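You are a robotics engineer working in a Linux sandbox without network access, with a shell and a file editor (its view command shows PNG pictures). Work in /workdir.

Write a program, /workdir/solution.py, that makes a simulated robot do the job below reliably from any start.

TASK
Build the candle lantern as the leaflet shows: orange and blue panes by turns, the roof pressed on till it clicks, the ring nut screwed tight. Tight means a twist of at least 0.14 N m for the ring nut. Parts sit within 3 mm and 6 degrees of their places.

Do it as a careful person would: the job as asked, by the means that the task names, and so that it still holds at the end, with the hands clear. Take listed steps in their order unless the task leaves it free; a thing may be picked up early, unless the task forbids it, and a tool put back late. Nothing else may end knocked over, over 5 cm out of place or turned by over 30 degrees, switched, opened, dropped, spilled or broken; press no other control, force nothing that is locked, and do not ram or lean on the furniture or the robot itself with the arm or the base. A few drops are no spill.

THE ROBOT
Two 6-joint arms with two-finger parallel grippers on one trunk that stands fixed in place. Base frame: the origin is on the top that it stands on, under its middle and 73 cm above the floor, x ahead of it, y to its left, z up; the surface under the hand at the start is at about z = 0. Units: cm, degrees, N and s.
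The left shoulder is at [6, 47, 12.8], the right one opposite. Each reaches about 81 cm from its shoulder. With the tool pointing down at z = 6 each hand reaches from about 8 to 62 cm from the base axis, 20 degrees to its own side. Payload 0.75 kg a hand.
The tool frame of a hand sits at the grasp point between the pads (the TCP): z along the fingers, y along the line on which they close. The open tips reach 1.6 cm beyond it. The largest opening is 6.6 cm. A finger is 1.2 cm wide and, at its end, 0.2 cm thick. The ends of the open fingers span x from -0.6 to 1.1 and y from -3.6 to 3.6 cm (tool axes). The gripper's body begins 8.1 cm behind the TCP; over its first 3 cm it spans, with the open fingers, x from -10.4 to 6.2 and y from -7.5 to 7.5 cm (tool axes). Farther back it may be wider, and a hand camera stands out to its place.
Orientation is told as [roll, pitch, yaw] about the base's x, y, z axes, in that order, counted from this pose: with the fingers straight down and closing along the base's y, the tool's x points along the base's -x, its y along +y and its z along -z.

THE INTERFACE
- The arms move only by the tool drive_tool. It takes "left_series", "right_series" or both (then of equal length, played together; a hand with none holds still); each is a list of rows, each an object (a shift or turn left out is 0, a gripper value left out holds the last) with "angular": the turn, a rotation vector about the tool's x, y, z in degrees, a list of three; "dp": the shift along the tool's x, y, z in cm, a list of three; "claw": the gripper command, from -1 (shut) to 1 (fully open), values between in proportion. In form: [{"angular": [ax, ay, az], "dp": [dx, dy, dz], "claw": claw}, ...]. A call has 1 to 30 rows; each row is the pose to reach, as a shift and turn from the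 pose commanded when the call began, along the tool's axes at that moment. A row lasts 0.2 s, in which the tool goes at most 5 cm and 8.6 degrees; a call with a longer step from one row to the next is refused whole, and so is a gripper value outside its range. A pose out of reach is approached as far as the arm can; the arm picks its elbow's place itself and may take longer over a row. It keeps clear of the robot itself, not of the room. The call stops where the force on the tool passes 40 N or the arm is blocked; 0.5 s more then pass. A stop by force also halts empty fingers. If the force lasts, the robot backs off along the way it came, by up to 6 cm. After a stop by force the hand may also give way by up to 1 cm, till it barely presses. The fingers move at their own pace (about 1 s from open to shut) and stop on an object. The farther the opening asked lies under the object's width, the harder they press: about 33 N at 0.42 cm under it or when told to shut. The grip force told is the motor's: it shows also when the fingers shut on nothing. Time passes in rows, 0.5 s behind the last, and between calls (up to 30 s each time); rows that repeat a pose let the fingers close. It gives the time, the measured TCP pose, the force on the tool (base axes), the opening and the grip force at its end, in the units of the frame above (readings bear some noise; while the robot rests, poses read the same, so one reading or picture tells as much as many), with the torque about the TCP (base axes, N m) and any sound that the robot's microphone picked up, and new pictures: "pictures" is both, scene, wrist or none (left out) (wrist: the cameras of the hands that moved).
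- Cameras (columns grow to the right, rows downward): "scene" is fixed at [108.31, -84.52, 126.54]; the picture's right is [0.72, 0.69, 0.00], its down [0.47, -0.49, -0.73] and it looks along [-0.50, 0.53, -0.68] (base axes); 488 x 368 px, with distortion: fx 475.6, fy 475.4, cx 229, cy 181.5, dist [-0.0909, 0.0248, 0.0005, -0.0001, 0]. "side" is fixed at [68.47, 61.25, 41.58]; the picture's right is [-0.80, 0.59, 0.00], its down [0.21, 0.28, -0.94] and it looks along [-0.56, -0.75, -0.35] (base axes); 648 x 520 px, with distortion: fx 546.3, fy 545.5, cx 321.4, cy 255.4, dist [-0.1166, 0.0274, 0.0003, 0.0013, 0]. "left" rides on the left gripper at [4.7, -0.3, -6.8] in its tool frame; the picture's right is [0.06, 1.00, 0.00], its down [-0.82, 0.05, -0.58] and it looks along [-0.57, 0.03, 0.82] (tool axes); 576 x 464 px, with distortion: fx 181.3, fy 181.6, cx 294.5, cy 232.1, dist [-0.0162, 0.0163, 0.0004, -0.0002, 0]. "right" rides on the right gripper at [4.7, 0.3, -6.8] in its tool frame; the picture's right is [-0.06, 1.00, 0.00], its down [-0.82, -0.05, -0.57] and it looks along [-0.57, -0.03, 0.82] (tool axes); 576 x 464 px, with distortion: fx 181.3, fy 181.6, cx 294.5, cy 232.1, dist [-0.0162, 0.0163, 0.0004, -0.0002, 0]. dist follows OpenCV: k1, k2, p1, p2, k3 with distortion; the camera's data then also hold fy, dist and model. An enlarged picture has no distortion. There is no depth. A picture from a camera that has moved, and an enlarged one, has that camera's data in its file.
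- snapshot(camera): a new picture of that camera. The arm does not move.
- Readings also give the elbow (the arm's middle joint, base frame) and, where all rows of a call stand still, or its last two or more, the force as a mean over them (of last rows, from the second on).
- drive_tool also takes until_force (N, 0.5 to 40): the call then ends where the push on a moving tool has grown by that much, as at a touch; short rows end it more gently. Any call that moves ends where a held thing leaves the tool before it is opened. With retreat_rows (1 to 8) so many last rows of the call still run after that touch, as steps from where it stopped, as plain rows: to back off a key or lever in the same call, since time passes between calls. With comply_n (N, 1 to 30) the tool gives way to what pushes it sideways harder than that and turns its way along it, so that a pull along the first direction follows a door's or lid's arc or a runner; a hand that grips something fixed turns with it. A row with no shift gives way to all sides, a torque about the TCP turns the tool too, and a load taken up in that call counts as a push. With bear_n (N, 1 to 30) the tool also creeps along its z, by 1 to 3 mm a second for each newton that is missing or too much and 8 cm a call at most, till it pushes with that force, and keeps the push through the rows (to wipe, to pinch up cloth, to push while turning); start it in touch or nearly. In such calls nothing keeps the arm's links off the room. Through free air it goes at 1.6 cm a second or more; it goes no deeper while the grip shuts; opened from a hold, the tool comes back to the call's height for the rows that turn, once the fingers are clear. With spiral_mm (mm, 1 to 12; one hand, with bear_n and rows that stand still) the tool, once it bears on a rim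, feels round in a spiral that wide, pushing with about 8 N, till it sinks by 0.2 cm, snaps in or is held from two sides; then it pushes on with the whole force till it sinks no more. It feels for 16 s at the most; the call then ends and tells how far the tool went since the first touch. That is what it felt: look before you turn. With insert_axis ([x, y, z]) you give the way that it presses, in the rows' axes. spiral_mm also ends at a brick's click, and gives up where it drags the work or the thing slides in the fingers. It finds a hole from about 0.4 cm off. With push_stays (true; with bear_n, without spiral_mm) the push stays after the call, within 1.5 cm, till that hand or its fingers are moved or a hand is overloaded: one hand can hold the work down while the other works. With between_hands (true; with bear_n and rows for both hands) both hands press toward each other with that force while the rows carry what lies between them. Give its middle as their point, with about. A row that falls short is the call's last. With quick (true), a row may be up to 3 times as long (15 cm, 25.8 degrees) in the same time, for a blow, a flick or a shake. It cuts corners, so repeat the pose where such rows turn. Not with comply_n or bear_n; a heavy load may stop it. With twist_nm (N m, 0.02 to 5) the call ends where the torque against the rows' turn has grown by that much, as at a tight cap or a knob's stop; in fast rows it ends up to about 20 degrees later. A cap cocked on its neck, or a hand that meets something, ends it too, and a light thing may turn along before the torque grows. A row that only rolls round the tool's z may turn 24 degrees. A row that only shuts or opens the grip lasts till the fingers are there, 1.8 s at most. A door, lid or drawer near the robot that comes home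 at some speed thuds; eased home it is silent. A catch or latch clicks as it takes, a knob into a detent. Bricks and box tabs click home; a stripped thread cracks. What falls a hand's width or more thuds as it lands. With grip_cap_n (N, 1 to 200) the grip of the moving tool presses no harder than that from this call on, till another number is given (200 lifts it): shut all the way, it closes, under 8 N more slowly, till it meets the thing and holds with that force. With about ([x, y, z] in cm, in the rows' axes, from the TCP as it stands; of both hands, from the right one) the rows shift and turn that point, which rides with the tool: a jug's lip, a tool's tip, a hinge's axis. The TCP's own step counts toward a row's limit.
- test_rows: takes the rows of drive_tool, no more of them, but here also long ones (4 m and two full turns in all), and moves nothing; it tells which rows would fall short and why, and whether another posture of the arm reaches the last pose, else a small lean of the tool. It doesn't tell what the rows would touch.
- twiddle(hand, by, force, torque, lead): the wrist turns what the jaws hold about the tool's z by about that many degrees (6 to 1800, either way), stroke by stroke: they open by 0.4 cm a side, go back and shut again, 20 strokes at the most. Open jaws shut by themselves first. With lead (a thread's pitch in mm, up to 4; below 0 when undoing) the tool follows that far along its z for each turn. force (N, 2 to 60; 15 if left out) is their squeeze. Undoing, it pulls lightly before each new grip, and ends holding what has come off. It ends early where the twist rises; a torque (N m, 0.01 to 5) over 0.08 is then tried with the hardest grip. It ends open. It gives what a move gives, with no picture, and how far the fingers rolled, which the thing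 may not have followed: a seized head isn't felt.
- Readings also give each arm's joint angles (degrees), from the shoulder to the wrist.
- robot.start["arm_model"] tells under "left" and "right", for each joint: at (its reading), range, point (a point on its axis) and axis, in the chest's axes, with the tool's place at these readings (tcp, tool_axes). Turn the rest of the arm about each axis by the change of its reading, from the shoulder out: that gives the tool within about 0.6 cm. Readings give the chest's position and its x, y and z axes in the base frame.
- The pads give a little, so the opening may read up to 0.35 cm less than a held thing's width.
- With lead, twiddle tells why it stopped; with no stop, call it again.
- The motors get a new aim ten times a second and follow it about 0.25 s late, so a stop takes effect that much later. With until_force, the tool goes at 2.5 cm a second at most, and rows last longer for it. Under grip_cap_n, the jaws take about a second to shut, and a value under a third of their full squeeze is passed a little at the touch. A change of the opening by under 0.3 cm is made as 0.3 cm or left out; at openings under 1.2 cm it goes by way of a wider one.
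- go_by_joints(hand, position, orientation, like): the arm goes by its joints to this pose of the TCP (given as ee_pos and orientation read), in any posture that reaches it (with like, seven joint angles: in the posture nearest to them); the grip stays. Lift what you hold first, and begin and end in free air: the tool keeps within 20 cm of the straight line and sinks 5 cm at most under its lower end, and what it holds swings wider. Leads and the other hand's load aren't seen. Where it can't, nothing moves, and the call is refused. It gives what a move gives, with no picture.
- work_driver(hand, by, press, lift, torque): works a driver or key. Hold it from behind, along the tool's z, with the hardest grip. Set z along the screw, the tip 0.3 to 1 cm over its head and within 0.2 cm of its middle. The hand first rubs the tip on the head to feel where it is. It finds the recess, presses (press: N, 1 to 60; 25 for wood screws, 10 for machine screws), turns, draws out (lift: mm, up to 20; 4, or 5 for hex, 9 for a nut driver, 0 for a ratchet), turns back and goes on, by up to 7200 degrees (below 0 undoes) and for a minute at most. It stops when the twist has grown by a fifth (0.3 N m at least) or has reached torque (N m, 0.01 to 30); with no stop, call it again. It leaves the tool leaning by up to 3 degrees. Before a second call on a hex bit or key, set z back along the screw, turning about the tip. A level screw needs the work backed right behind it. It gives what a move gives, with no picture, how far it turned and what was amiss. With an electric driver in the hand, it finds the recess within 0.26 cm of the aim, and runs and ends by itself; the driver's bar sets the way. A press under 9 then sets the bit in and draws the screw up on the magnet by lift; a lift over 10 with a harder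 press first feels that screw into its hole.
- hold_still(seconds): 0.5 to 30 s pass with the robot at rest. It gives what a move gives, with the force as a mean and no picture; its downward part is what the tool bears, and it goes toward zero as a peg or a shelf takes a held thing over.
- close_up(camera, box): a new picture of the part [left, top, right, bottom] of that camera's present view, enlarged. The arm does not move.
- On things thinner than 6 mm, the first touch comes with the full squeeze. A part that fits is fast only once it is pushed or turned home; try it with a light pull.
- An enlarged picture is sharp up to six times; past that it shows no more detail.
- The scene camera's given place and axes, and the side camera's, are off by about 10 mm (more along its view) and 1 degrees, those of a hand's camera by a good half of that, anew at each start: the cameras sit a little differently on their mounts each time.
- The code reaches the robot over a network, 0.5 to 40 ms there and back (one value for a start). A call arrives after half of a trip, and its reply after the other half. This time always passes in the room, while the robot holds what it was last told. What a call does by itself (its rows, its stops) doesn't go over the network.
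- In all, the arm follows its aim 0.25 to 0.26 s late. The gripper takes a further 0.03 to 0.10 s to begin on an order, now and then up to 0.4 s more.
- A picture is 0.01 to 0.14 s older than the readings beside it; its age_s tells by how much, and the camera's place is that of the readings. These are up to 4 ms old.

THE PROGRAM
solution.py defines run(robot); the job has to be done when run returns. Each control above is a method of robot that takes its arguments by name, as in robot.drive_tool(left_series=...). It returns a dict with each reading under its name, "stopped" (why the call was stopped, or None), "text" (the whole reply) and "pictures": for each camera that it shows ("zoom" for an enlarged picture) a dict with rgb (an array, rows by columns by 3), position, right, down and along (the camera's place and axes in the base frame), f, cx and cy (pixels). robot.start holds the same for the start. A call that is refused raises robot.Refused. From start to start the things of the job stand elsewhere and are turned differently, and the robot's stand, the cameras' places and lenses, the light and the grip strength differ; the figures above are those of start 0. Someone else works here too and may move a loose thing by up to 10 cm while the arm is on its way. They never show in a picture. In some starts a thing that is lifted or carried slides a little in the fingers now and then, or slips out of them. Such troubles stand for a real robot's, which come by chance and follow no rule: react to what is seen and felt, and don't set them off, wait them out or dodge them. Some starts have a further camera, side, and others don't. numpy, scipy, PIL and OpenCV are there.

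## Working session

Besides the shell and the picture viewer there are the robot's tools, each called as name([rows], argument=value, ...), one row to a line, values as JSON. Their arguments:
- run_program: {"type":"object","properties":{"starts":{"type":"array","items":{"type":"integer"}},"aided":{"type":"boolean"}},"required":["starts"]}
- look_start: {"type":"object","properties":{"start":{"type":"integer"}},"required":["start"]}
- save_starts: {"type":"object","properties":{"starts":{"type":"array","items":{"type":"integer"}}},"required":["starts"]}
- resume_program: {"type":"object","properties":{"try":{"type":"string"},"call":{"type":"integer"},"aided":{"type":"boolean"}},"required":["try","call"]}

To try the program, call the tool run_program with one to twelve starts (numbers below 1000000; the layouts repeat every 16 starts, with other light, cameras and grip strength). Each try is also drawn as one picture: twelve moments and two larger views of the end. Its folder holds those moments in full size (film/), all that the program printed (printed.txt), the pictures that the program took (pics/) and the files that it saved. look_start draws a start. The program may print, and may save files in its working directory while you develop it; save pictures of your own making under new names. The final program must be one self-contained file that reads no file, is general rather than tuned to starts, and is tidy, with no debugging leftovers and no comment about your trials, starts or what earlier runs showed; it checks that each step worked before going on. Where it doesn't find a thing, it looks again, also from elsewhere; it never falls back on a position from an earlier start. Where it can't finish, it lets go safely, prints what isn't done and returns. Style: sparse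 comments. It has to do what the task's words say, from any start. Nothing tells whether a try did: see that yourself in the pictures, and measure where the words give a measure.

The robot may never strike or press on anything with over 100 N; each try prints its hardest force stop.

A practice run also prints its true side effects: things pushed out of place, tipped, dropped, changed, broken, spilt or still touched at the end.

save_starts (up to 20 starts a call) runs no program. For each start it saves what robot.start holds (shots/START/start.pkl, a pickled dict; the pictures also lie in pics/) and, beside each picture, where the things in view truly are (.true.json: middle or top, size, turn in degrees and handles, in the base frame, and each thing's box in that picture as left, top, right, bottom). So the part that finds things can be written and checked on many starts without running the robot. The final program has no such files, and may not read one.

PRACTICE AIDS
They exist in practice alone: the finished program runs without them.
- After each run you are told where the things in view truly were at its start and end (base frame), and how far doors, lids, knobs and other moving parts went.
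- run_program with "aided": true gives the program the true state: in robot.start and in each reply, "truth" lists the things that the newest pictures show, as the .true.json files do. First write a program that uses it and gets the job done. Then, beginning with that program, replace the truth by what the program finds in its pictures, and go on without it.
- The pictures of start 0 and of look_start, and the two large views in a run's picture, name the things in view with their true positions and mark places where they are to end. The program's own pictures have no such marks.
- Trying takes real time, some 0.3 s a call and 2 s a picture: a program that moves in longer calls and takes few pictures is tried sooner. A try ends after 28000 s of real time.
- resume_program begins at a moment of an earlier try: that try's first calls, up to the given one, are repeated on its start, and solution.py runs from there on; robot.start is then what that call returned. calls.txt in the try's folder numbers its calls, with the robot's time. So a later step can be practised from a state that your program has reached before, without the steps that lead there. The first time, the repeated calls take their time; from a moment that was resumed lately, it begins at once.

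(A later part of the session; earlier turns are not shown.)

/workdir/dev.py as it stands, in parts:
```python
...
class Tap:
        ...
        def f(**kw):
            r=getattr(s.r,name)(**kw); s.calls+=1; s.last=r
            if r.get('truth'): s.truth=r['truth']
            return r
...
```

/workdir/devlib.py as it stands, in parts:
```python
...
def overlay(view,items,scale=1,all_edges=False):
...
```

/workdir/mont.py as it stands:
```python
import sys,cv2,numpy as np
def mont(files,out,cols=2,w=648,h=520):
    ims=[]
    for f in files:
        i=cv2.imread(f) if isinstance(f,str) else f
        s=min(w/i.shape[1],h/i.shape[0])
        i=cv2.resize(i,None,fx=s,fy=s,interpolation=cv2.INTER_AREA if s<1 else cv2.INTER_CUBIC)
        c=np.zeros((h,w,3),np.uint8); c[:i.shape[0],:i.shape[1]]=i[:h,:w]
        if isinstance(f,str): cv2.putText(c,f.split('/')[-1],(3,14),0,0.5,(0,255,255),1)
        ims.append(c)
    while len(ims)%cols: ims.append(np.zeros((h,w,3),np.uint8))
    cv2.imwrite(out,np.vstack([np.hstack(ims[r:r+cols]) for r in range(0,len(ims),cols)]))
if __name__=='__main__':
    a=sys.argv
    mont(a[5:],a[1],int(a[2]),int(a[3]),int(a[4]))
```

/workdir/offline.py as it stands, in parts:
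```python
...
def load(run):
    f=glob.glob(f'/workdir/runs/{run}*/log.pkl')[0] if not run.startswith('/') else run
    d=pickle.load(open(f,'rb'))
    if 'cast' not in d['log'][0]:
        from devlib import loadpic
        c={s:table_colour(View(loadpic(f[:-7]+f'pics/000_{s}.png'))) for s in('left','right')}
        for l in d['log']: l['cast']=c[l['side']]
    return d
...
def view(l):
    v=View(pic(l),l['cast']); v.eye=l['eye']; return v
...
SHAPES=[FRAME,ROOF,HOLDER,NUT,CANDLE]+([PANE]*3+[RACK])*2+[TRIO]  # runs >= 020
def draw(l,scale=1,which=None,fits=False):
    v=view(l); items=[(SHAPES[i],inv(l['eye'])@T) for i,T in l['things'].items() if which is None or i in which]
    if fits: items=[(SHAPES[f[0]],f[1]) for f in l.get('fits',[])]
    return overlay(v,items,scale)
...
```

```bash
cd /workdir && cat dev.py solution.py offline.py tmp/v.py; cat tmp/sol_upto_roof.py
```

```text
# dev harness: loads src/*, adds truth helpers and logging
import glob,pickle,time,sys,traceback
for _f in sorted(glob.glob('/workdir/src/[a-z]_*.py')): exec(compile(open(_f).read(),_f,'exec'))
np.set_printoptions(suppress=True,linewidth=200,precision=2)
NAMES={'frame':'lantern frame','candle holder':'candle holder','candle':'short candle','roof':'lantern roof','ring nut':'ring nut','orange pane':'orange pane','blue pane':'blue pane','rack':'pane holder'}
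def truth_pose(t):
    n=t['name']; x,y,z=t['centre']; z0=t['foot_top_z'][0]
    if n in('lantern frame','lantern roof'): return flat(x,y,t['yaw']+90,z0)
    if n=='ring nut':
        d=toward(t['yaw']-90); return pose(np.array([x,y,1.35])-2.45*d,np.c_[np.cross(Z,d),Z,d])
    if n=='pane holder': return flat(x,y,t['yaw']+90,0)
    return flat(x,y,t['yaw'],z0)
def all_truth(reply,acc=None):
    return reply.get('truth') or []
def seed(b,truth,spread=(.2,.2,.03,.2,.2,2)):
    for th in b.things:
        c=[t for t in truth if t['name']==NAMES[th.name]]
        if 'pane' in th.name and th.name!='rack':
            c.sort(key=lambda t:t['centre'][1]); k=b.panes[th.colour].index(th); c=c[k:k+1]
        if th.name=='rack': c=[t for t in c if (t['centre'][1]<0)==(th is b.racks['orange'])]
        if c and not th.found: th.put(None,truth_pose(c[0]),spread)
    return [t.name for t in b.things if not t.found]
def layout_truth(robot):
    # true places of everything at the start, from the saved layouts
    tr=robot.start['truth']; fr=[t for t in tr if t['name']=='lantern frame'][0]
    for n in range(16):
        out=[]
        import json
        for f in glob.glob(f'/workdir/shots/{n}/pics/*.true.json'):
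            t=json.load(open(f)); t=t.get('things',t) if isinstance(t,dict) else t
            for x in t:
                if not any(o['name']==x['name'] and o['centre']==x['centre'] for o in out): out.append(x)
        if any(o['name']==fr['name'] and norm(np.subtract(o['centre'],fr['centre']))<.15 for o in out): return out
    return tr
class Tap:
    """Wraps robot: keeps the last truth and counts pictures."""
    def __init__(s,robot): s.r=robot; s.start=robot.start; s.Refused=robot.Refused; s.truth=robot.start.get('truth'); s.calls=0; s.last=robot.start
    def __getattr__(s,name):
        def f(**kw):
            r=getattr(s.r,name)(**kw); s.calls+=1; s.last=r
            if r.get('truth'): s.truth=r['truth']
            return r
        return f
LOG=[]
_view=Hand.view
def _logview(self,picture):
    v=_view(self,picture); b=Hand.bench
    v.index=len(LOG)
    LOG.append(dict(side=self.side,pic={k:(cv2.imencode('.png',np.asarray(x))[1] if k=='rgb' else x) for k,x in picture.items()},q=self.q,opening=self.opening,eye=self.eye()[0],tool=self.pose,
        things={i:t.pose for i,t in enumerate(b.things) if t.found},truth=getattr(self.robot,'truth',None),other=(self.other.q,self.other.opening),cast=self.cast,call=self.robot.calls))
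    return v
Hand.view=_logview
_match=Bench.match
VERB=[1]
def _logmatch(self,thing,view):
    t=time.process_time(); r=_match(self,thing,view); fit,sur,up=r
    LOG[view.index].setdefault('fits',[]).append((self.things.index(thing) if thing in self.things else 13,fit.pose,float(fit.share),float(sur)))
    if VERB[0]==1 or VERB[0]==2 and (fit.share<.8 or sur>3.5 or thing.name in('roof','ring nut')): print('  v%d %s %s share %.2f n %d surprise %.1f shift %s %.2fs'%(view.index,view.hand.side[0],thing.name,fit.share,fit.count,sur,up[2],time.process_time()-t))
    return r
Bench.match=_logmatch
_binit=Bench.__init__
def _init(self,robot):
    Hand.bench=self; _binit(self,robot)
Bench.__init__=_init
def dump(b):
    pickle.dump(dict(log=LOG,cal={h.side:(h.offsets.value,h.mount.value,h.lens) for h in b.hands}),open('log.pkl','wb'))
ARM=[]
_send=Hand.send
def _logsend(self,commands,**kw):
    try: return _send(self,commands,**kw)
    finally: ARM.append((self.side,self.aim.copy(),self.q.copy(),self.force,self.torque,self.held is not None,self.robot.calls,self.robot.last.get('text','')[:0]))
Hand.send=_logsend
def dump(b):
    pickle.dump(dict(log=LOG,arm=ARM,cal={h.side:(h.offsets.value,h.mount.value,h.lens,h.base.value) for h in b.hands}),open('log.pkl','wb'))
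def sound(robot):
    return [l for l in robot.last.get('text','').split('\n') if any(w in l.lower() for w in('sound','click','thud','crack','heard'))]
def rel(b,part): return unscrew(inv(b.frame.pose)@part.pose)
def true_rel(b,robot,name):
    fr=[t for t in robot.truth if t['name']=='lantern frame']
    return [(np.round(np.subtract(t['centre'],fr[0]['centre'])[:2],1).tolist(),t['foot_top_z'],t['tilt']) for t in robot.truth if t['name']==name and fr and norm(np.subtract(t['centre'],fr[0]['centre'])[:2])<8]
import copyreg
def save_state(b,name):
    hs=[(h,h.robot) for h in b.hands]
    for h,_ in hs: h.robot=None
    shapes={id(v):k for k,v in globals().items() if isinstance(v,Solid)}
    class P(pickle.Pickler):
        def persistent_id(s,o): return shapes.get(id(o))
    P(open(name,'wb')).dump(b)
    for h,r in hs: h.robot=r
    print('STATE',name,'call',hs[0][1].calls)
def load_state(robot,name):
    class U(pickle.Unpickler):
        def persistent_load(s,k): return globals()[k]
    b=U(open(name,'rb')).load(); Hand.bench=b
    for h in b.hands: h.robot=robot; h.heard=''
    return b
def errors(b,truth):
    out=[]
    for th in b.things:
        c=[t for t in truth if t['name']==NAMES[th.name]]
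        if not th.found: out.append(th.name+' MISSING'); continue
        if not c: continue
        t=min(c,key=lambda t:norm(np.subtract(t['centre'],th.middle))); T=truth_pose(t); e=norm(apply(T,th.shape.middle)-th.middle)
        per={'frame':60,'roof':60,'ring nut':360}.get(th.name,180); ax=2 if th.name=='ring nut' else 0
        a=0 if 'candle' in th.name else wrap(heading(T[:3,ax])-heading(th.pose[:3,ax]),per)
        if e>.45 or abs(a)>4 or abs(T[2,2]-th.pose[2,2])>.3: out.append('%s %.1f %.0f%s'%(th.name,e,a,'' if th.upright else ' lying'))
    return out
import sys; sys.path.insert(0,'/workdir')
from dev import *
def run(robot):
    robot=Tap(robot); b=Handler(robot); VERB[0]=0
    try:
        for h in b.hands: h.synchronise()
        b.find(b.frame); print('frame',len(LOG),'views')
        b.calibrate(); print('cal',len(LOG),'views; missed',[i for i,l in enumerate(LOG) if l.get('fits') and max(f[2] for f in l['fits'])<.75])
        b.find(b.roof,*b.panes['orange'],*b.panes['blue'],b.holder,b.nut,b.candle)
    except Exception: traceback.print_exc(file=sys.stdout,limit=-2)
    print(len(LOG),'views; cpu %.0f'%time.process_time(),errors(b,layout_truth(robot)))
    dump(b)
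from dev import *
from devlib import overlay
from mont import mont
def load(run):
    f=glob.glob(f'/workdir/runs/{run}*/log.pkl')[0] if not run.startswith('/') else run
    d=pickle.load(open(f,'rb'))
    if 'cast' not in d['log'][0]:
        from devlib import loadpic
        c={s:table_colour(View(loadpic(f[:-7]+f'pics/000_{s}.png'))) for s in('left','right')}
        for l in d['log']: l['cast']=c[l['side']]
    return d
def pic(l):
    p=dict(l['pic']); p['rgb']=cv2.imdecode(p['rgb'],1); return p
def view(l):
    v=View(pic(l),l['cast']); v.eye=l['eye']; return v
TRIO=Solid([apply(pose((0,4*k,.6)),PANE.points) for k in(-1,0,1)])
SHAPES=[FRAME,ROOF,HOLDER,NUT,CANDLE]+([PANE]*3+[RACK])*2+[TRIO]  # runs >= 020
def draw(l,scale=1,which=None,fits=False):
    v=view(l); items=[(SHAPES[i],inv(l['eye'])@T) for i,T in l['things'].items() if which is None or i in which]
    if fits: items=[(SHAPES[f[0]],f[1]) for f in l.get('fits',[])]
    return overlay(v,items,scale)
COLOURS=['green','green','brass','brass','wax']+['orange']*3+[None]+['blue']*3+[None]
def screens(l,i,d=None):
    sol=[(fingers(round(l['opening'],1)),l['tool']),(FIXTURES,np.eye(4))]+[(SHAPES[k],T) for k,T in l['things'].items() if k!=i]
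    if d and 'other' in l and len(list(d['cal'].values())[0])>3:
        o='left' if l['side']=='right' else 'right'; off,_,_,base=d['cal'][o]
        T=base@Kinematics((6,47*(1 if o=='left' else -1),12.8)).forward(l['other'][0]+off)
        sol+=[(fingers(round(l['other'][1],1)),T),(PALM,T)]
    sol=[(s,inv(T)@l['eye']) for s,T in sol]
    return lambda p: np.any([s.hides(T[:3,3],apply(T,p)) for s,T in sol],axis=0)
def ofit(v,l,i,T,spread,hid):
    shape=SHAPES[i]; scale=v.f/max(apply(T,shape.middle)[2],3); about=adjoint(pose(-shape.middle)); doubt=np.sqrt(np.diag(about@spread@about.T))
    turning=np.radians(norm(doubt[3:]))*shape.radius*scale; start,reach=T,2*np.hypot(norm(doubt[:3])*scale,turning)
    return fit_outline(v,shape,start,COLOURS[i],hid,T,spread,min(reach,45))
import sys; sys.path.insert(0,'/workdir')
from offline import *
d=load(sys.argv[1]); L=d['log']
ims=[]
for i in map(int,sys.argv[3:]):
    im=draw(L[i],1,fits=sys.argv[2]=='f') if sys.argv[2]!='n' else view(L[i]).rgb[...,::-1].copy()
    cv2.putText(im,f"v{i} {L[i]['side']}",(3,14),0,.5,(0,255,255)); ims.append(im)
mont(ims,'tmp/m.png',3 if len(ims)>4 else 2,576,464)
import sys; sys.path.insert(0,'/workdir')
from dev import *
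def fit(b,robot,hand,part,grasps,width,seats,entry,lift,leave):
    b.bring(hand,50 if part.shape is not PANE else 45)
    try: b.pick(hand,part,grasps,width,lift)
    except Trouble as e:
        print('TROUBLE',e); hand.slide(pose(Z*9)@hand.pose); hand.grip(OPEN); hand.look(); hand.other.look(); robot.snapshot(camera='scene')
        c=[t for t in robot.truth if t['name']==NAMES[part.name]]; c.sort(key=lambda t:norm(np.subtract(t['centre'],apply(part.pose,part.shape.middle))))
        part.put(None,truth_pose(c[0]),NUDGED); b.pick(hand,part,grasps,width,lift)
    print(part.name,'opening',hand.opening,'call',robot.calls)
    seat=b.hover(hand,seats,entry,leave); print('hover',unscrew(inv(b.frame.pose@seat)@part.pose),'held',unscrew(part.place.value@grasps[0]),'call',robot.calls)
    print('dip',hand.dip(1.0),hand.force)
    T=pose(Z*leave)@b.frame.pose@seat@inv(part.place.value)
    hand.slide(T,.8); print('down',unscrew(inv(b.frame.pose@seat)@part.pose),hand.force,sound(robot))
    if part.shape is not PANE:
        for d in(.5,1.,1.5):
            hand.send([hand.command_for(hand.joints_for(pose(-Z*d)@T),np.array([0,1,0,0,0,0]))]*3); print('  press',d,unscrew(inv(b.frame.pose@seat)@part.pose)[:3],hand.force,sound(robot))
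    b.release(hand,b.frame,width+.7,9 if part.shape is not PANE else 3)
    part.put(b.frame,seat,(.05,.05,.6,.3,.3,.3)); v=b.look_at(hand.other,b.frame); b.observe(b.frame,v,NUDGED); b.observe(part,v); print('TRUE',true_rel(b,robot,NAMES[part.name]))
    part.put(b.frame,seat,(.05,.05,.05,.3,.3,.3))
def run(robot):
    robot=Tap(robot); b=Handler(robot)
    try:
        VERB[0]=0
        seed(b,layout_truth(robot)); b.frame.doubt(ROUGH); b.floor=0
        for h in b.hands: h.synchronise()
        b.calibrate(); VERB[0]=2
        fit(b,robot,b.nearer(b.holder),b.holder,from_above(5.3,range(0,360,30)),2.88,[flat(0,0,y,FLOOR) for y in range(30,390,60)],1.5,4,0)
        fit(b,robot,b.nearer(b.candle),b.candle,from_above(5.3,range(0,360,30)),2.2,[flat(0,0,y,FLOOR+CUP_FLOOR) for y in range(30,390,60)],1.8,4,0)
        k0=int(round((heading(b.right.arm.shoulder-b.frame.pose[:3,3])-heading(b.frame.pose[:3,0]))/60))
        for n,c in enumerate(('orange','blue')):
            for i,p in enumerate(b.panes[c]):
                seats=[spin(Z,60*(k0+n+2*i))@flat(SLOT_APOTHEM,0,y,FLOOR) for y in(90,-90)]
                fit(b,robot,b.nearer(p),p,from_above(9.8,(0,180)),.3,seats,10.1,11,2.0)
        save_state(b,'panes.pkl')
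        hand,part=b.left,b.roof
        b.pick(hand,part,from_above(6.6,range(0,360,30)),3.76,5); print('roof',hand.opening,hand.force)
        seat=b.hover(hand,[flat(0,0,y,10.8) for y in range(0,360,60)],.7,0); print('hover',unscrew(inv(b.frame.pose@seat)@part.pose),'call',robot.calls)
        save_state(b,'roof.pkl')
        print('dip',hand.dip(1.0),hand.force)
        T=b.frame.pose@seat@inv(part.place.value)
        for d in np.arange(0,3.3,.4):
            hand.send([hand.command_for(hand.joints_for(pose(-Z*d)@T),np.array([0,1,0,0,0,0]))]*3); print('  press',d,unscrew(inv(b.frame.pose@seat)@part.pose),hand.force,sound(robot))
            if sound(robot): print(robot.last['text']); break
        b.release(hand,b.frame,5,4); b.look_at(hand.other,b.frame,part); print('TRUE',true_rel(b,robot,NAMES[part.name]))
        save_state(b,'roofed.pkl')
    except Exception: traceback.print_exc(file=sys.stdout)
    dump(b)
```

```bash
cd /workdir && cat > tmp/ls.py <<'E'
import sys; sys.path.insert(0,'/workdir')
from offline import *
d=load(sys.argv[1]); L=d['log']; a=int(sys.argv[2]) if len(sys.argv)>2 else 0; z=int(sys.argv[3]) if len(sys.argv)>3 else 9999
for i,l in enumerate(L):
    if a<=i<=z: print(i,l['side'][0],'call',l['call'],'f%.0f'%l['pic']['f'],' '.join('%d:%.2f/%.0f'%(f[0],f[2],f[3]) for f in l.get('fits',[])))
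E
python3 tmp/ls.py 020_start4 16; echo; python3 tmp/ls.py 020_start8 16; echo; python3 tmp/ls.py 020_start12 16
```

```text
16 r call 48 f181 
17 r call 49 f438 13:0.75/3 13:0.74/3 13:0.77/3 13:0.75/4
18 r call 50 f407 13:0.77/3 13:0.48/2 13:0.76/3 13:0.76/3
19 r call 51 f596 13:0.01/1 13:0.04/2 13:0.02/1 13:0.09/2
20 r call 52 f663 2:0.51/1 2:0.41/3 2:0.33/2 2:0.44/4 3:0.94/1 3:0.95/3 3:0.94/3 3:0.93/2 3:0.96/3
21 r call 53 f658 4:0.36/2 4:0.44/2 4:0.59/2 4:0.59/2 4:0.36/2
22 r call 54 f821 4:0.47/2 4:0.80/2 4:0.77/1 4:0.72/2 4:0.18/1 4:0.74/1
23 r call 58 f181 
24 r call 59 f917 13:0.75/1 13:0.75/2 13:0.75/2 13:0.76/3
25 r call 60 f1081 2:0.99/1 2:0.33/0 2:0.39/1 2:0.37/1 2:0.99/1
26 r call 64 f181 
27 r call 65 f703 1:0.94/1 1:0.94/1 1:0.94/2 1:0.94/2 1:0.94/1
28 l call 69 f181 
29 l call 70 f587 13:0.81/6 13:0.34/4 13:0.80/6 13:0.80/5
30 l call 74 f181 
31 l call 75 f662 13:0.74/3 13:0.74/4 13:0.74/3 13:0.75/4
32 l call 76 f570 13:0.74/3 13:0.75/3 13:0.73/3 13:0.75/4
33 l call 77 f617 13:0.75/3 13:0.75/3 13:0.75/4 13:0.75/4
34 l call 81 f181 
35 l call 82 f544 13:0.76/2 13:0.77/2 13:0.64/2 13:0.77/3
36 l call 83 f451 13:0.76/1 13:0.76/2 13:0.75/2 13:0.76/3
37 r call 87 f181 
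38 r call 88 f596 13:0.06/1 13:0.07/0 13:0.07/1 13:0.08/1
39 r call 92 f181 
40 r call 93 f717 13:0.70/3 13:0.70/3 13:0.70/4 13:0.29/5
41 l call 97 f181 
42 l call 98 f604 13:0.76/4 13:0.76/4 13:0.76/4 13:0.76/5
43 l call 102 f181 
44 l call 103 f642 13:0.71/1 13:0.71/1 13:0.71/2 13:0.71/3
45 l call 104 f682 13:0.71/1 13:0.71/1 13:0.71/2 13:0.71/3
46 l call 105 f730 13:0.70/1 13:0.70/1 13:0.70/2 13:0.70/2
47 l call 109 f181 
48 l call 110 f506 13:0.75/3 13:0.75/3 13:0.75/3 13:0.75/3
49 r call 115 f181 
50 r call 116 f446 13:0.78/3 13:0.78/4 13:0.79/4 13:0.78/4 13:0.78/3
51 r call 120 f181 
52 r call 124 f181 
53 l call 128 f181 
54 l call 129 f457 13:0.86/6 13:0.65/6 13:0.65/5 13:0.86/6
55 l call 133 f181 
56 l call 134 f794 13:0.76/5 13:0.77/5 13:0.74/5 13:0.77/6
57 l call 135 f751 13:0.75/5 13:0.76/5 13:0.74/5 13:0.76/6
58 l call 136 f700 13:0.74/4 13:0.75/5 13:0.73/4 13:0.74/5
59 l call 142 f181 
60 l call 143 f472 13:0.81/3 13:0.82/3 13:0.81/4 13:0.82/5 13:0.82/3

16 l call 46 f491 0:0.99/1 0:0.99/1
17 l call 48 f443 0:0.92/2 0:0.94/2
18 l call 50 f535 0:0.98/1 0:0.98/1
19 l call 52 f552 0:0.96/1 0:0.96/1
20 r call 57 f181 
21 r call 58 f427 1:0.24/2 1:0.14/3 1:0.24/2 1:0.16/3
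22 r call 59 f510 13:0.80/1 13:0.80/2 13:0.80/2 13:0.80/3 13:0.81/1
23 r call 60 f666 2:0.76/2 2:0.34/2 2:0.32/1 2:0.34/2 3:0.37/2 3:0.42/1 3:0.40/2 3:0.40/2
24 r call 61 f1067 4:0.67/5 4:0.81/4 4:0.75/4 4:0.75/5 4:0.44/3 4:0.81/4
25 r call 65 f181 
26 r call 66 f1081 2:0.92/0 2:0.18/0 2:0.17/3 2:0.31/2 2:0.90/1
27 r call 70 f181 
28 r call 71 f624 1:0.37/1 1:0.36/1 1:0.35/2 1:0.26/1
29 r call 72 f1082 3:0.99/1 3:0.98/2 3:0.98/3 3:0.99/4 3:0.99/0
30 l call 76 f181 
31 l call 77 f437 1:1.00/1 1:1.00/1 1:1.00/2 1:1.00/2 1:1.00/1
32 l call 81 f181 
33 l call 82 f627 13:0.82/4 13:0.83/4 13:0.83/5 13:0.83/5 13:0.83/4

16 r call 50 f181 
17 r call 51 f463 13:0.75/3 13:0.78/3 13:0.78/3 13:0.74/4 13:0.76/3
18 r call 52 f1015 2:0.17/0 2:0.43/4 2:0.36/1 2:0.37/2 3:1.00/1 3:0.67/2 3:1.00/2 3:0.65/3 3:1.00/1
19 r call 56 f181 
20 r call 57 f1067 2:0.94/2 2:0.31/1 2:0.23/1 2:0.26/1 2:0.94/2
21 r call 58 f1087 4:0.38/1 4:0.62/3 4:0.62/3 4:0.53/2 4:0.11/1
22 r call 62 f181 
23 r call 63 f1073 4:0.80/1 4:0.61/1 4:0.61/1 4:0.61/3 4:0.80/1 4:0.80/1
24 l call 67 f181 
25 l call 68 f392 1:1.00/1 1:1.00/1 1:1.00/2 1:1.00/2 1:1.00/0
26 l call 69 f445 13:0.68/3 13:0.68/3 13:0.69/4 13:0.29/2
27 l call 70 f531 13:0.77/5 13:0.78/5 13:0.77/5 13:0.33/2 13:0.78/5
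```

```bash
cd /workdir && python3 tmp/v.py 020_start4 f 16 17 18 22 31 35 42 50 60
```

```text
(no output)
```

View /workdir/tmp/m.png

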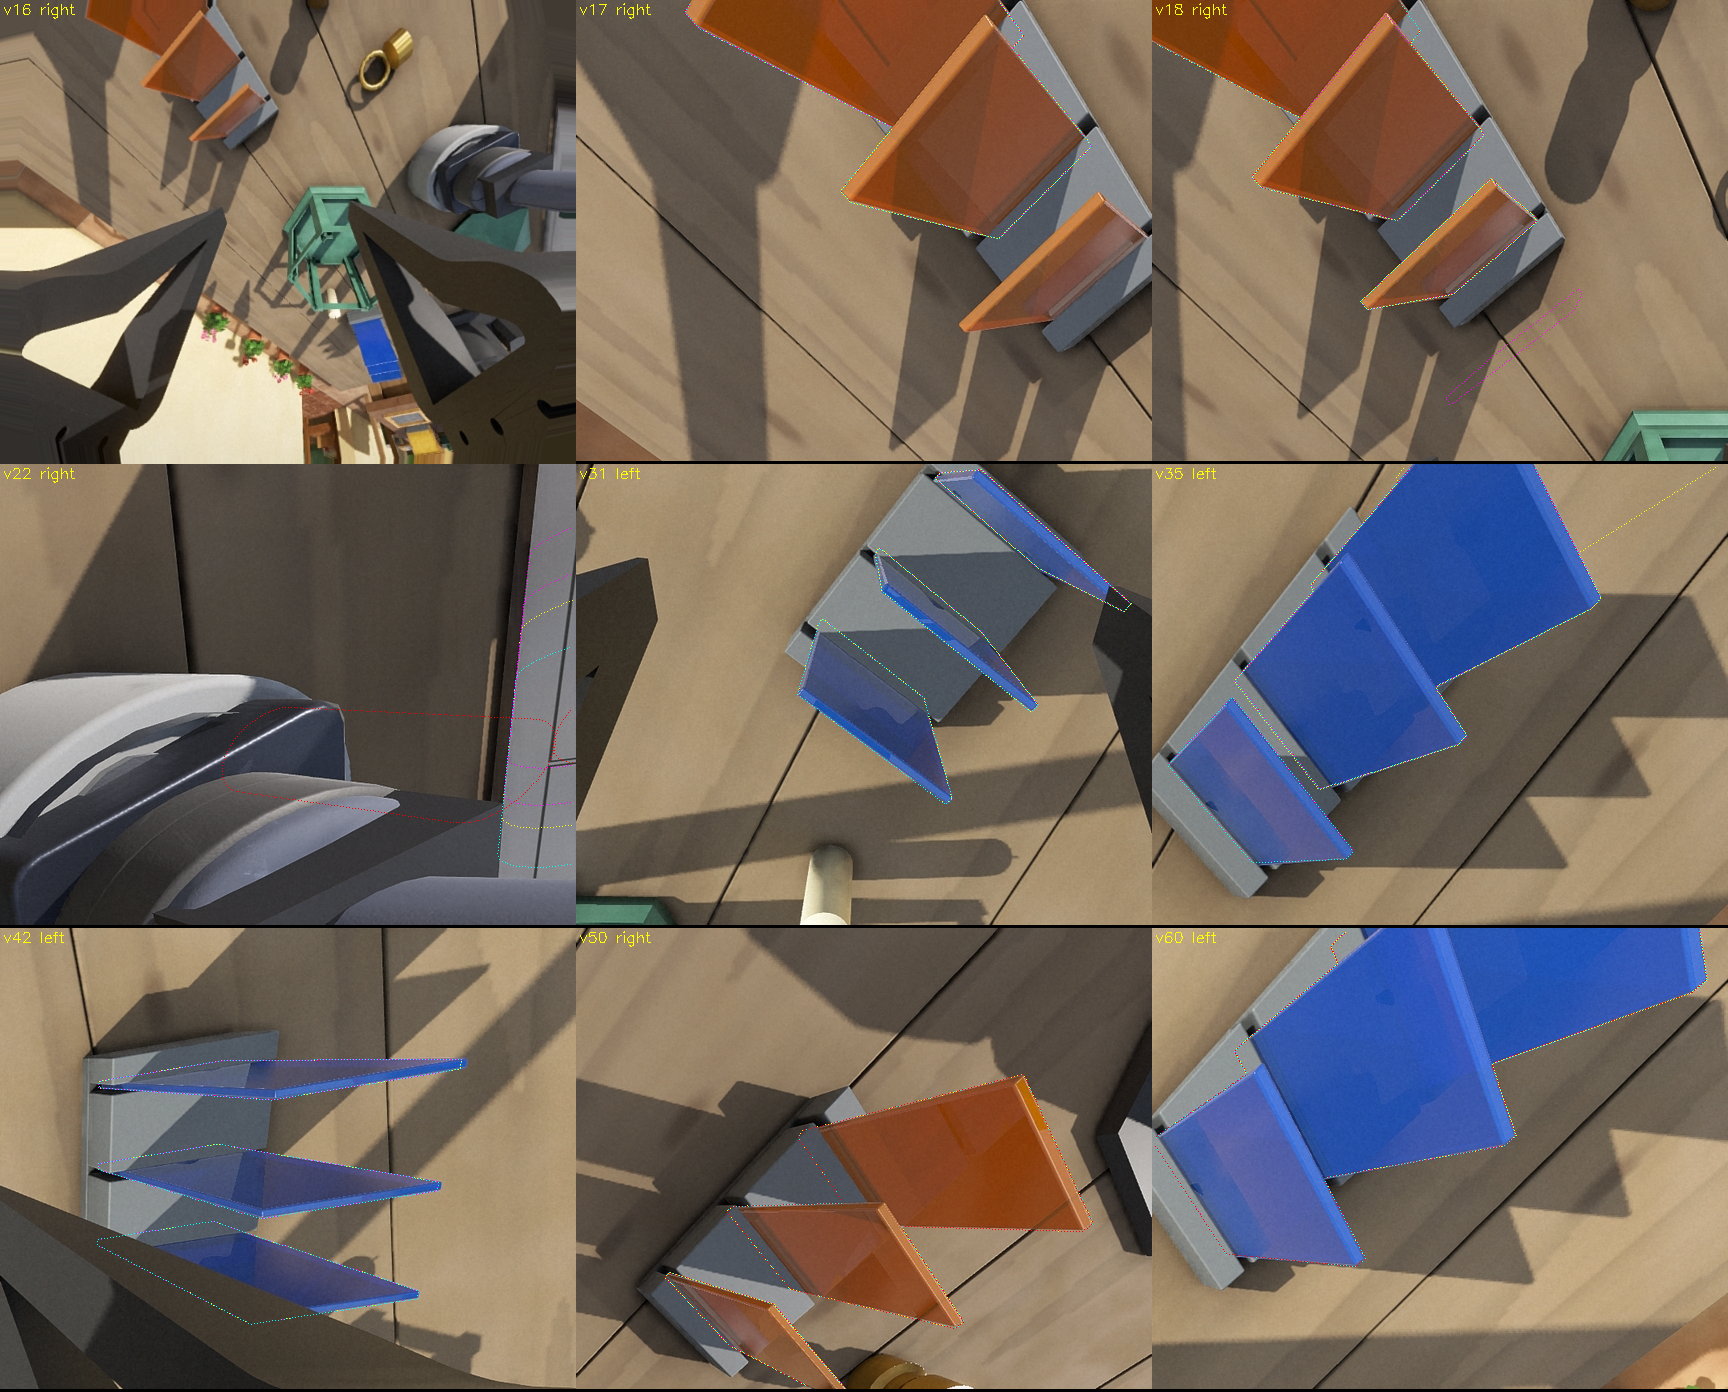

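```bash
cd /workdir && python3 - <<'E'
import sys; sys.path.insert(0,'/workdir')
from offline import *
ims=[]
for r,ii in (('020_start8',(20,22,24)),('020_start12',(23,24,27))):
    L=load(r)['log']
    for i in ii:
        im=draw(L[i],1,fits=True); cv2.putText(im,f"{r} v{i}",(3,14),0,.5,(0,255,255)); ims.append(im)
mont(ims,'tmp/m.png',3,576,464)
import json,glob
for n in (4,8,12):
    t=json.load(open(glob.glob(f'shots/{n}/pics/*scene.true.json')[0])); t=t.get('things',t) if isinstance(t,dict) else t
    print([(x['name'][:6],x['centre'],x['foot_top_z'],x['tilt'],x['yaw']) for x in t if 'pane' in x['name']])
E
```

```text
[('orange', [18.8, -27.6, 5.6], [0.6, 10.6], 1, 180.0), ('orange', [18.8, -23.6, 5.6], [0.6, 10.6], 1, 180.0), ('orange', [18.8, -19.6, 5.6], [0.6, 10.6], 1, 180.0), ('blue p', [22.5, 24.1, 5.6], [0.6, 10.6], 1, 169.0), ('blue p', [23.2, 28.0, 5.6], [0.6, 10.6], 1, 169.0), ('blue p', [24.0, 32.0, 5.6], [0.6, 10.6], 1, 169.0), ('pane h', [23.2, 27.9, 1.3], [0.0, 2.6], 0, 79.0), ('pane h', [18.8, -23.5, 1.3], [0.0, 2.6], 0, 90.0)]
[('orange', [20.6, -30.4, 5.6], [0.6, 10.6], 1, -171.0), ('orange', [20.0, -26.4, 5.6], [0.6, 10.6], 1, -171.0), ('orange', [19.3, -22.5, 5.6], [0.6, 10.6], 1, -171.0), ('blue p', [21.5, 20.9, 5.6], [0.6, 10.6], 1, -174.0), ('blue p', [21.1, 24.9, 5.6], [0.6, 10.6], 1, -174.0), ('blue p', [20.7, 28.9, 5.6], [0.6, 10.6], 1, -174.0), ('pane h', [21.1, 24.7, 1.3], [0.0, 2.6], 0, 96.0), ('pane h', [19.9, -26.3, 1.3], [0.0, 2.6], 0, 99.0)]
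[('orange', [14.6, -26.7, 5.6], [0.6, 10.6], 1, -170.0), ('orange', [13.9, -22.8, 5.6], [0.6, 10.6], 1, -170.0), ('orange', [13.2, -18.8, 5.6], [0.6, 10.6], 1, -170.0), ('blue p', [25.7, 32.5, 5.6], [0.6, 10.6], 1, 167.0), ('blue p', [26.6, 36.4, 5.6], [0.6, 10.6], 1, 167.0), ('blue p', [27.5, 40.3, 5.6], [0.6, 10.6], 1, 167.0), ('pane h', [26.6, 36.3, 1.3], [0.0, 2.6], 0, 77.0), ('pane h', [13.9, -22.6, 1.3], [0.0, 2.6], 0, 100.0)]
```

View /workdir/tmp/m.png

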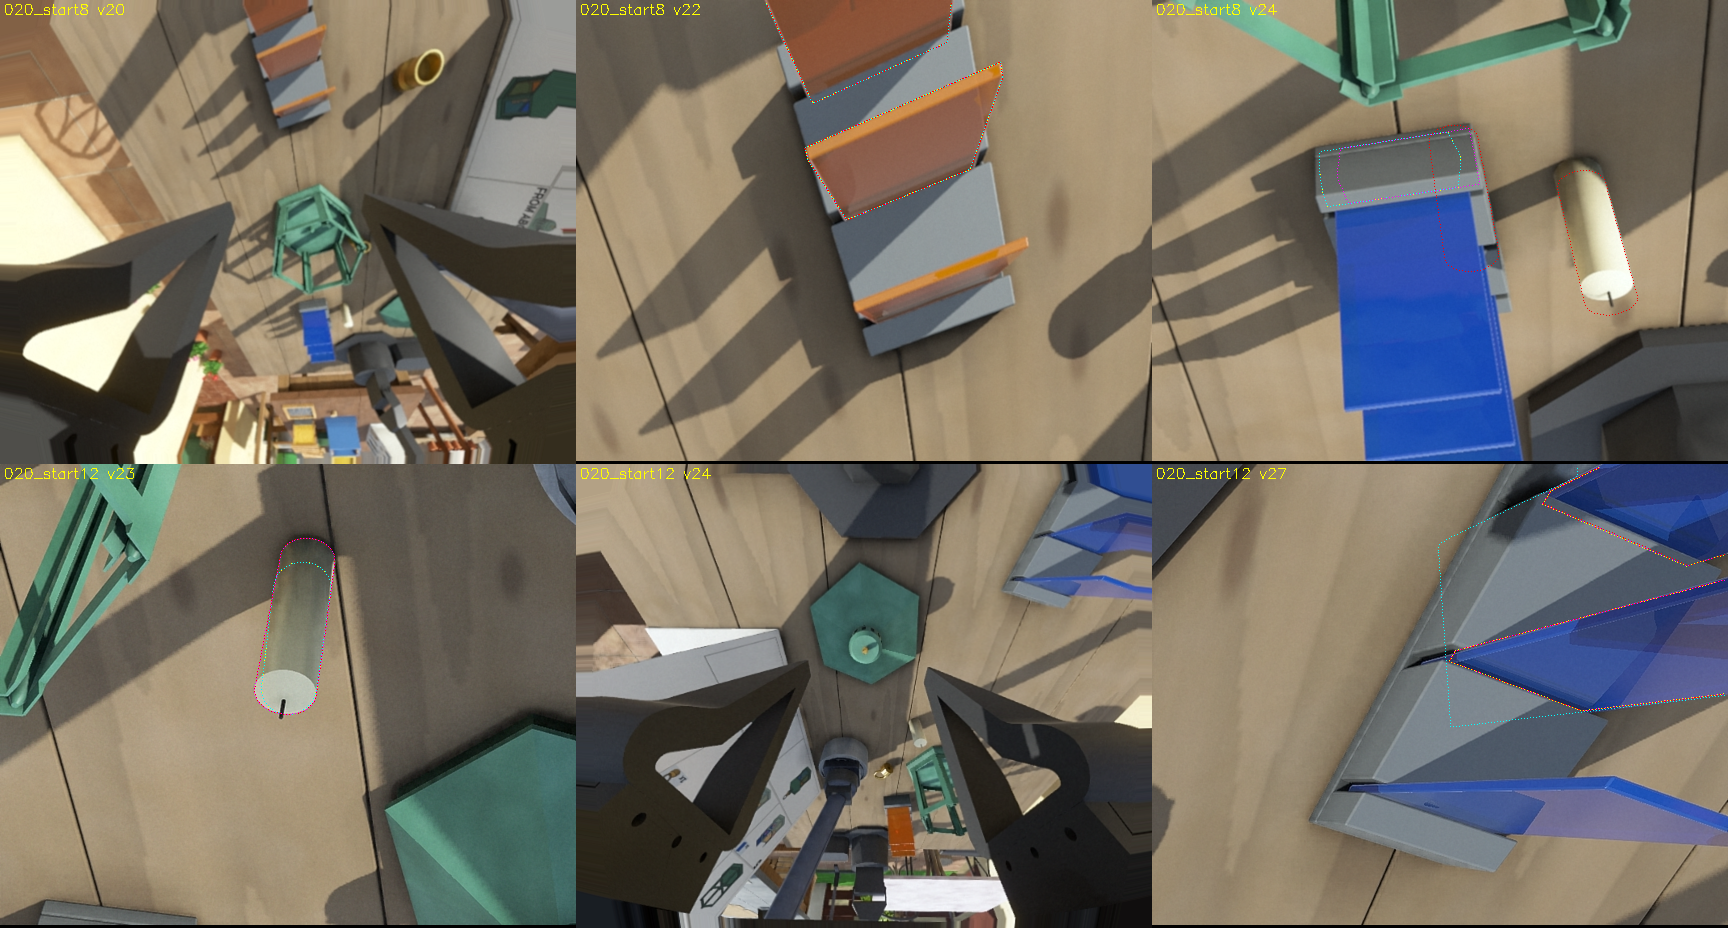

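```bash
cd /workdir && python3 tmp/ls.py 015_start3 14 | cut -c1-90 | head -90
```

```text
14 r call 42 f824 1:0.96/1
15 l call 51 f414 0:0.96/0 1:0.89/1
16 r call 52 f359 0:0.99/3 1:0.84/3
17 l call 54 f618 0:0.88/1 1:0.95/1
18 r call 55 f192 0:0.98/2 1:0.92/0
19 l call 66 f620 0:0.93/2 1:0.95/0
20 r call 71 f324 0:0.99/1
21 r call 80 f282 0:0.99/0
22 l call 85 f886 2:0.98/1
23 r call 95 f424 0:0.96/1 2:0.57/8 2:0.52/8
24 r call 97 f431 0:0.98/1 2:0.92/1
25 l call 98 f372 0:0.99/5 2:1.00/1
26 r call 100 f595 0:0.98/3 2:0.84/2
27 l call 101 f272 0:1.00/6 2:0.97/1
28 r call 111 f652 0:0.99/1 2:0.66/2
29 r call 116 f326 0:1.00/2
30 r call 125 f284 0:0.98/1
31 r call 129 f608 3:1.00/2
32 l call 139 f391 0:1.00/1 3:1.00/1
33 r call 140 f317 0:1.00/2 3:1.00/2
34 l call 147 f619 0:1.00/3 3:0.00/2
35 r call 151 f608 4:1.00/2
36 l call 160 f512 0:0.93/1 4:0.96/1
37 r call 161 f313 0:0.99/2 4:0.86/2
38 l call 174 f787 0:0.92/1 4:0.85/0
39 r call 178 f599 5:1.00/2
40 l call 186 f515 0:1.00/0 5:1.00/1
41 r call 187 f340 0:0.99/2 5:0.97/2
42 l call 195 f794 0:0.87/4 5:0.75/0
43 r call 200 f328 0:0.98/1
44 r call 209 f282 0:0.98/0
45 l call 213 f621 6:0.94/2
46 r call 226 f479 0:0.99/1 6:1.00/0
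47 l call 227 f342 0:0.96/2 6:1.00/1
48 r call 234 f758 0:1.00/3 6:1.00/1
49 l call 238 f617 7:1.00/2
50 r call 245 f471 0:0.99/1 7:1.00/1
51 l call 246 f342 0:0.98/3 7:1.00/1
52 r call 254 f758 0:1.00/0 7:1.00/1
53 l call 258 f626 8:1.00/1
54 r call 266 f479 0:0.97/2 8:1.00/1
55 l call 267 f366 0:0.88/4 8:0.97/1
56 r call 275 f758 0:0.88/3 8:1.00/1
57 l call 279 f410 9:1.00/1
58 r call 286 f521 0:0.98/2 9:0.97/2
59 l call 287 f278 0:0.00/0 9:1.00/6
60 r call 302 f564 
```

```bash
cd /workdir && python3 - <<'E'
import sys; sys.path.insert(0,'/workdir')
import offline
from offline import *
offline.SHAPES[:]=[FRAME,HOLDER,CANDLE]+[PANE]*6+[ROOF,NUT,RACK,RACK]
L=load('015_start3')['log']; ims=[]
for i in (23,28,34,38,42,48,56,59,60):
    l=L[i]; v=view(l); im=overlay(v,[(offline.SHAPES[f[0]],f[1]) for f in l.get('fits',[]) if f[0]],1); cv2.putText(im,f"v{i}",(3,14),0,.5,(0,255,255)); ims.append(im)
mont(ims,'tmp/m.png',3,576,464)
E
```

```text
(no output)
```

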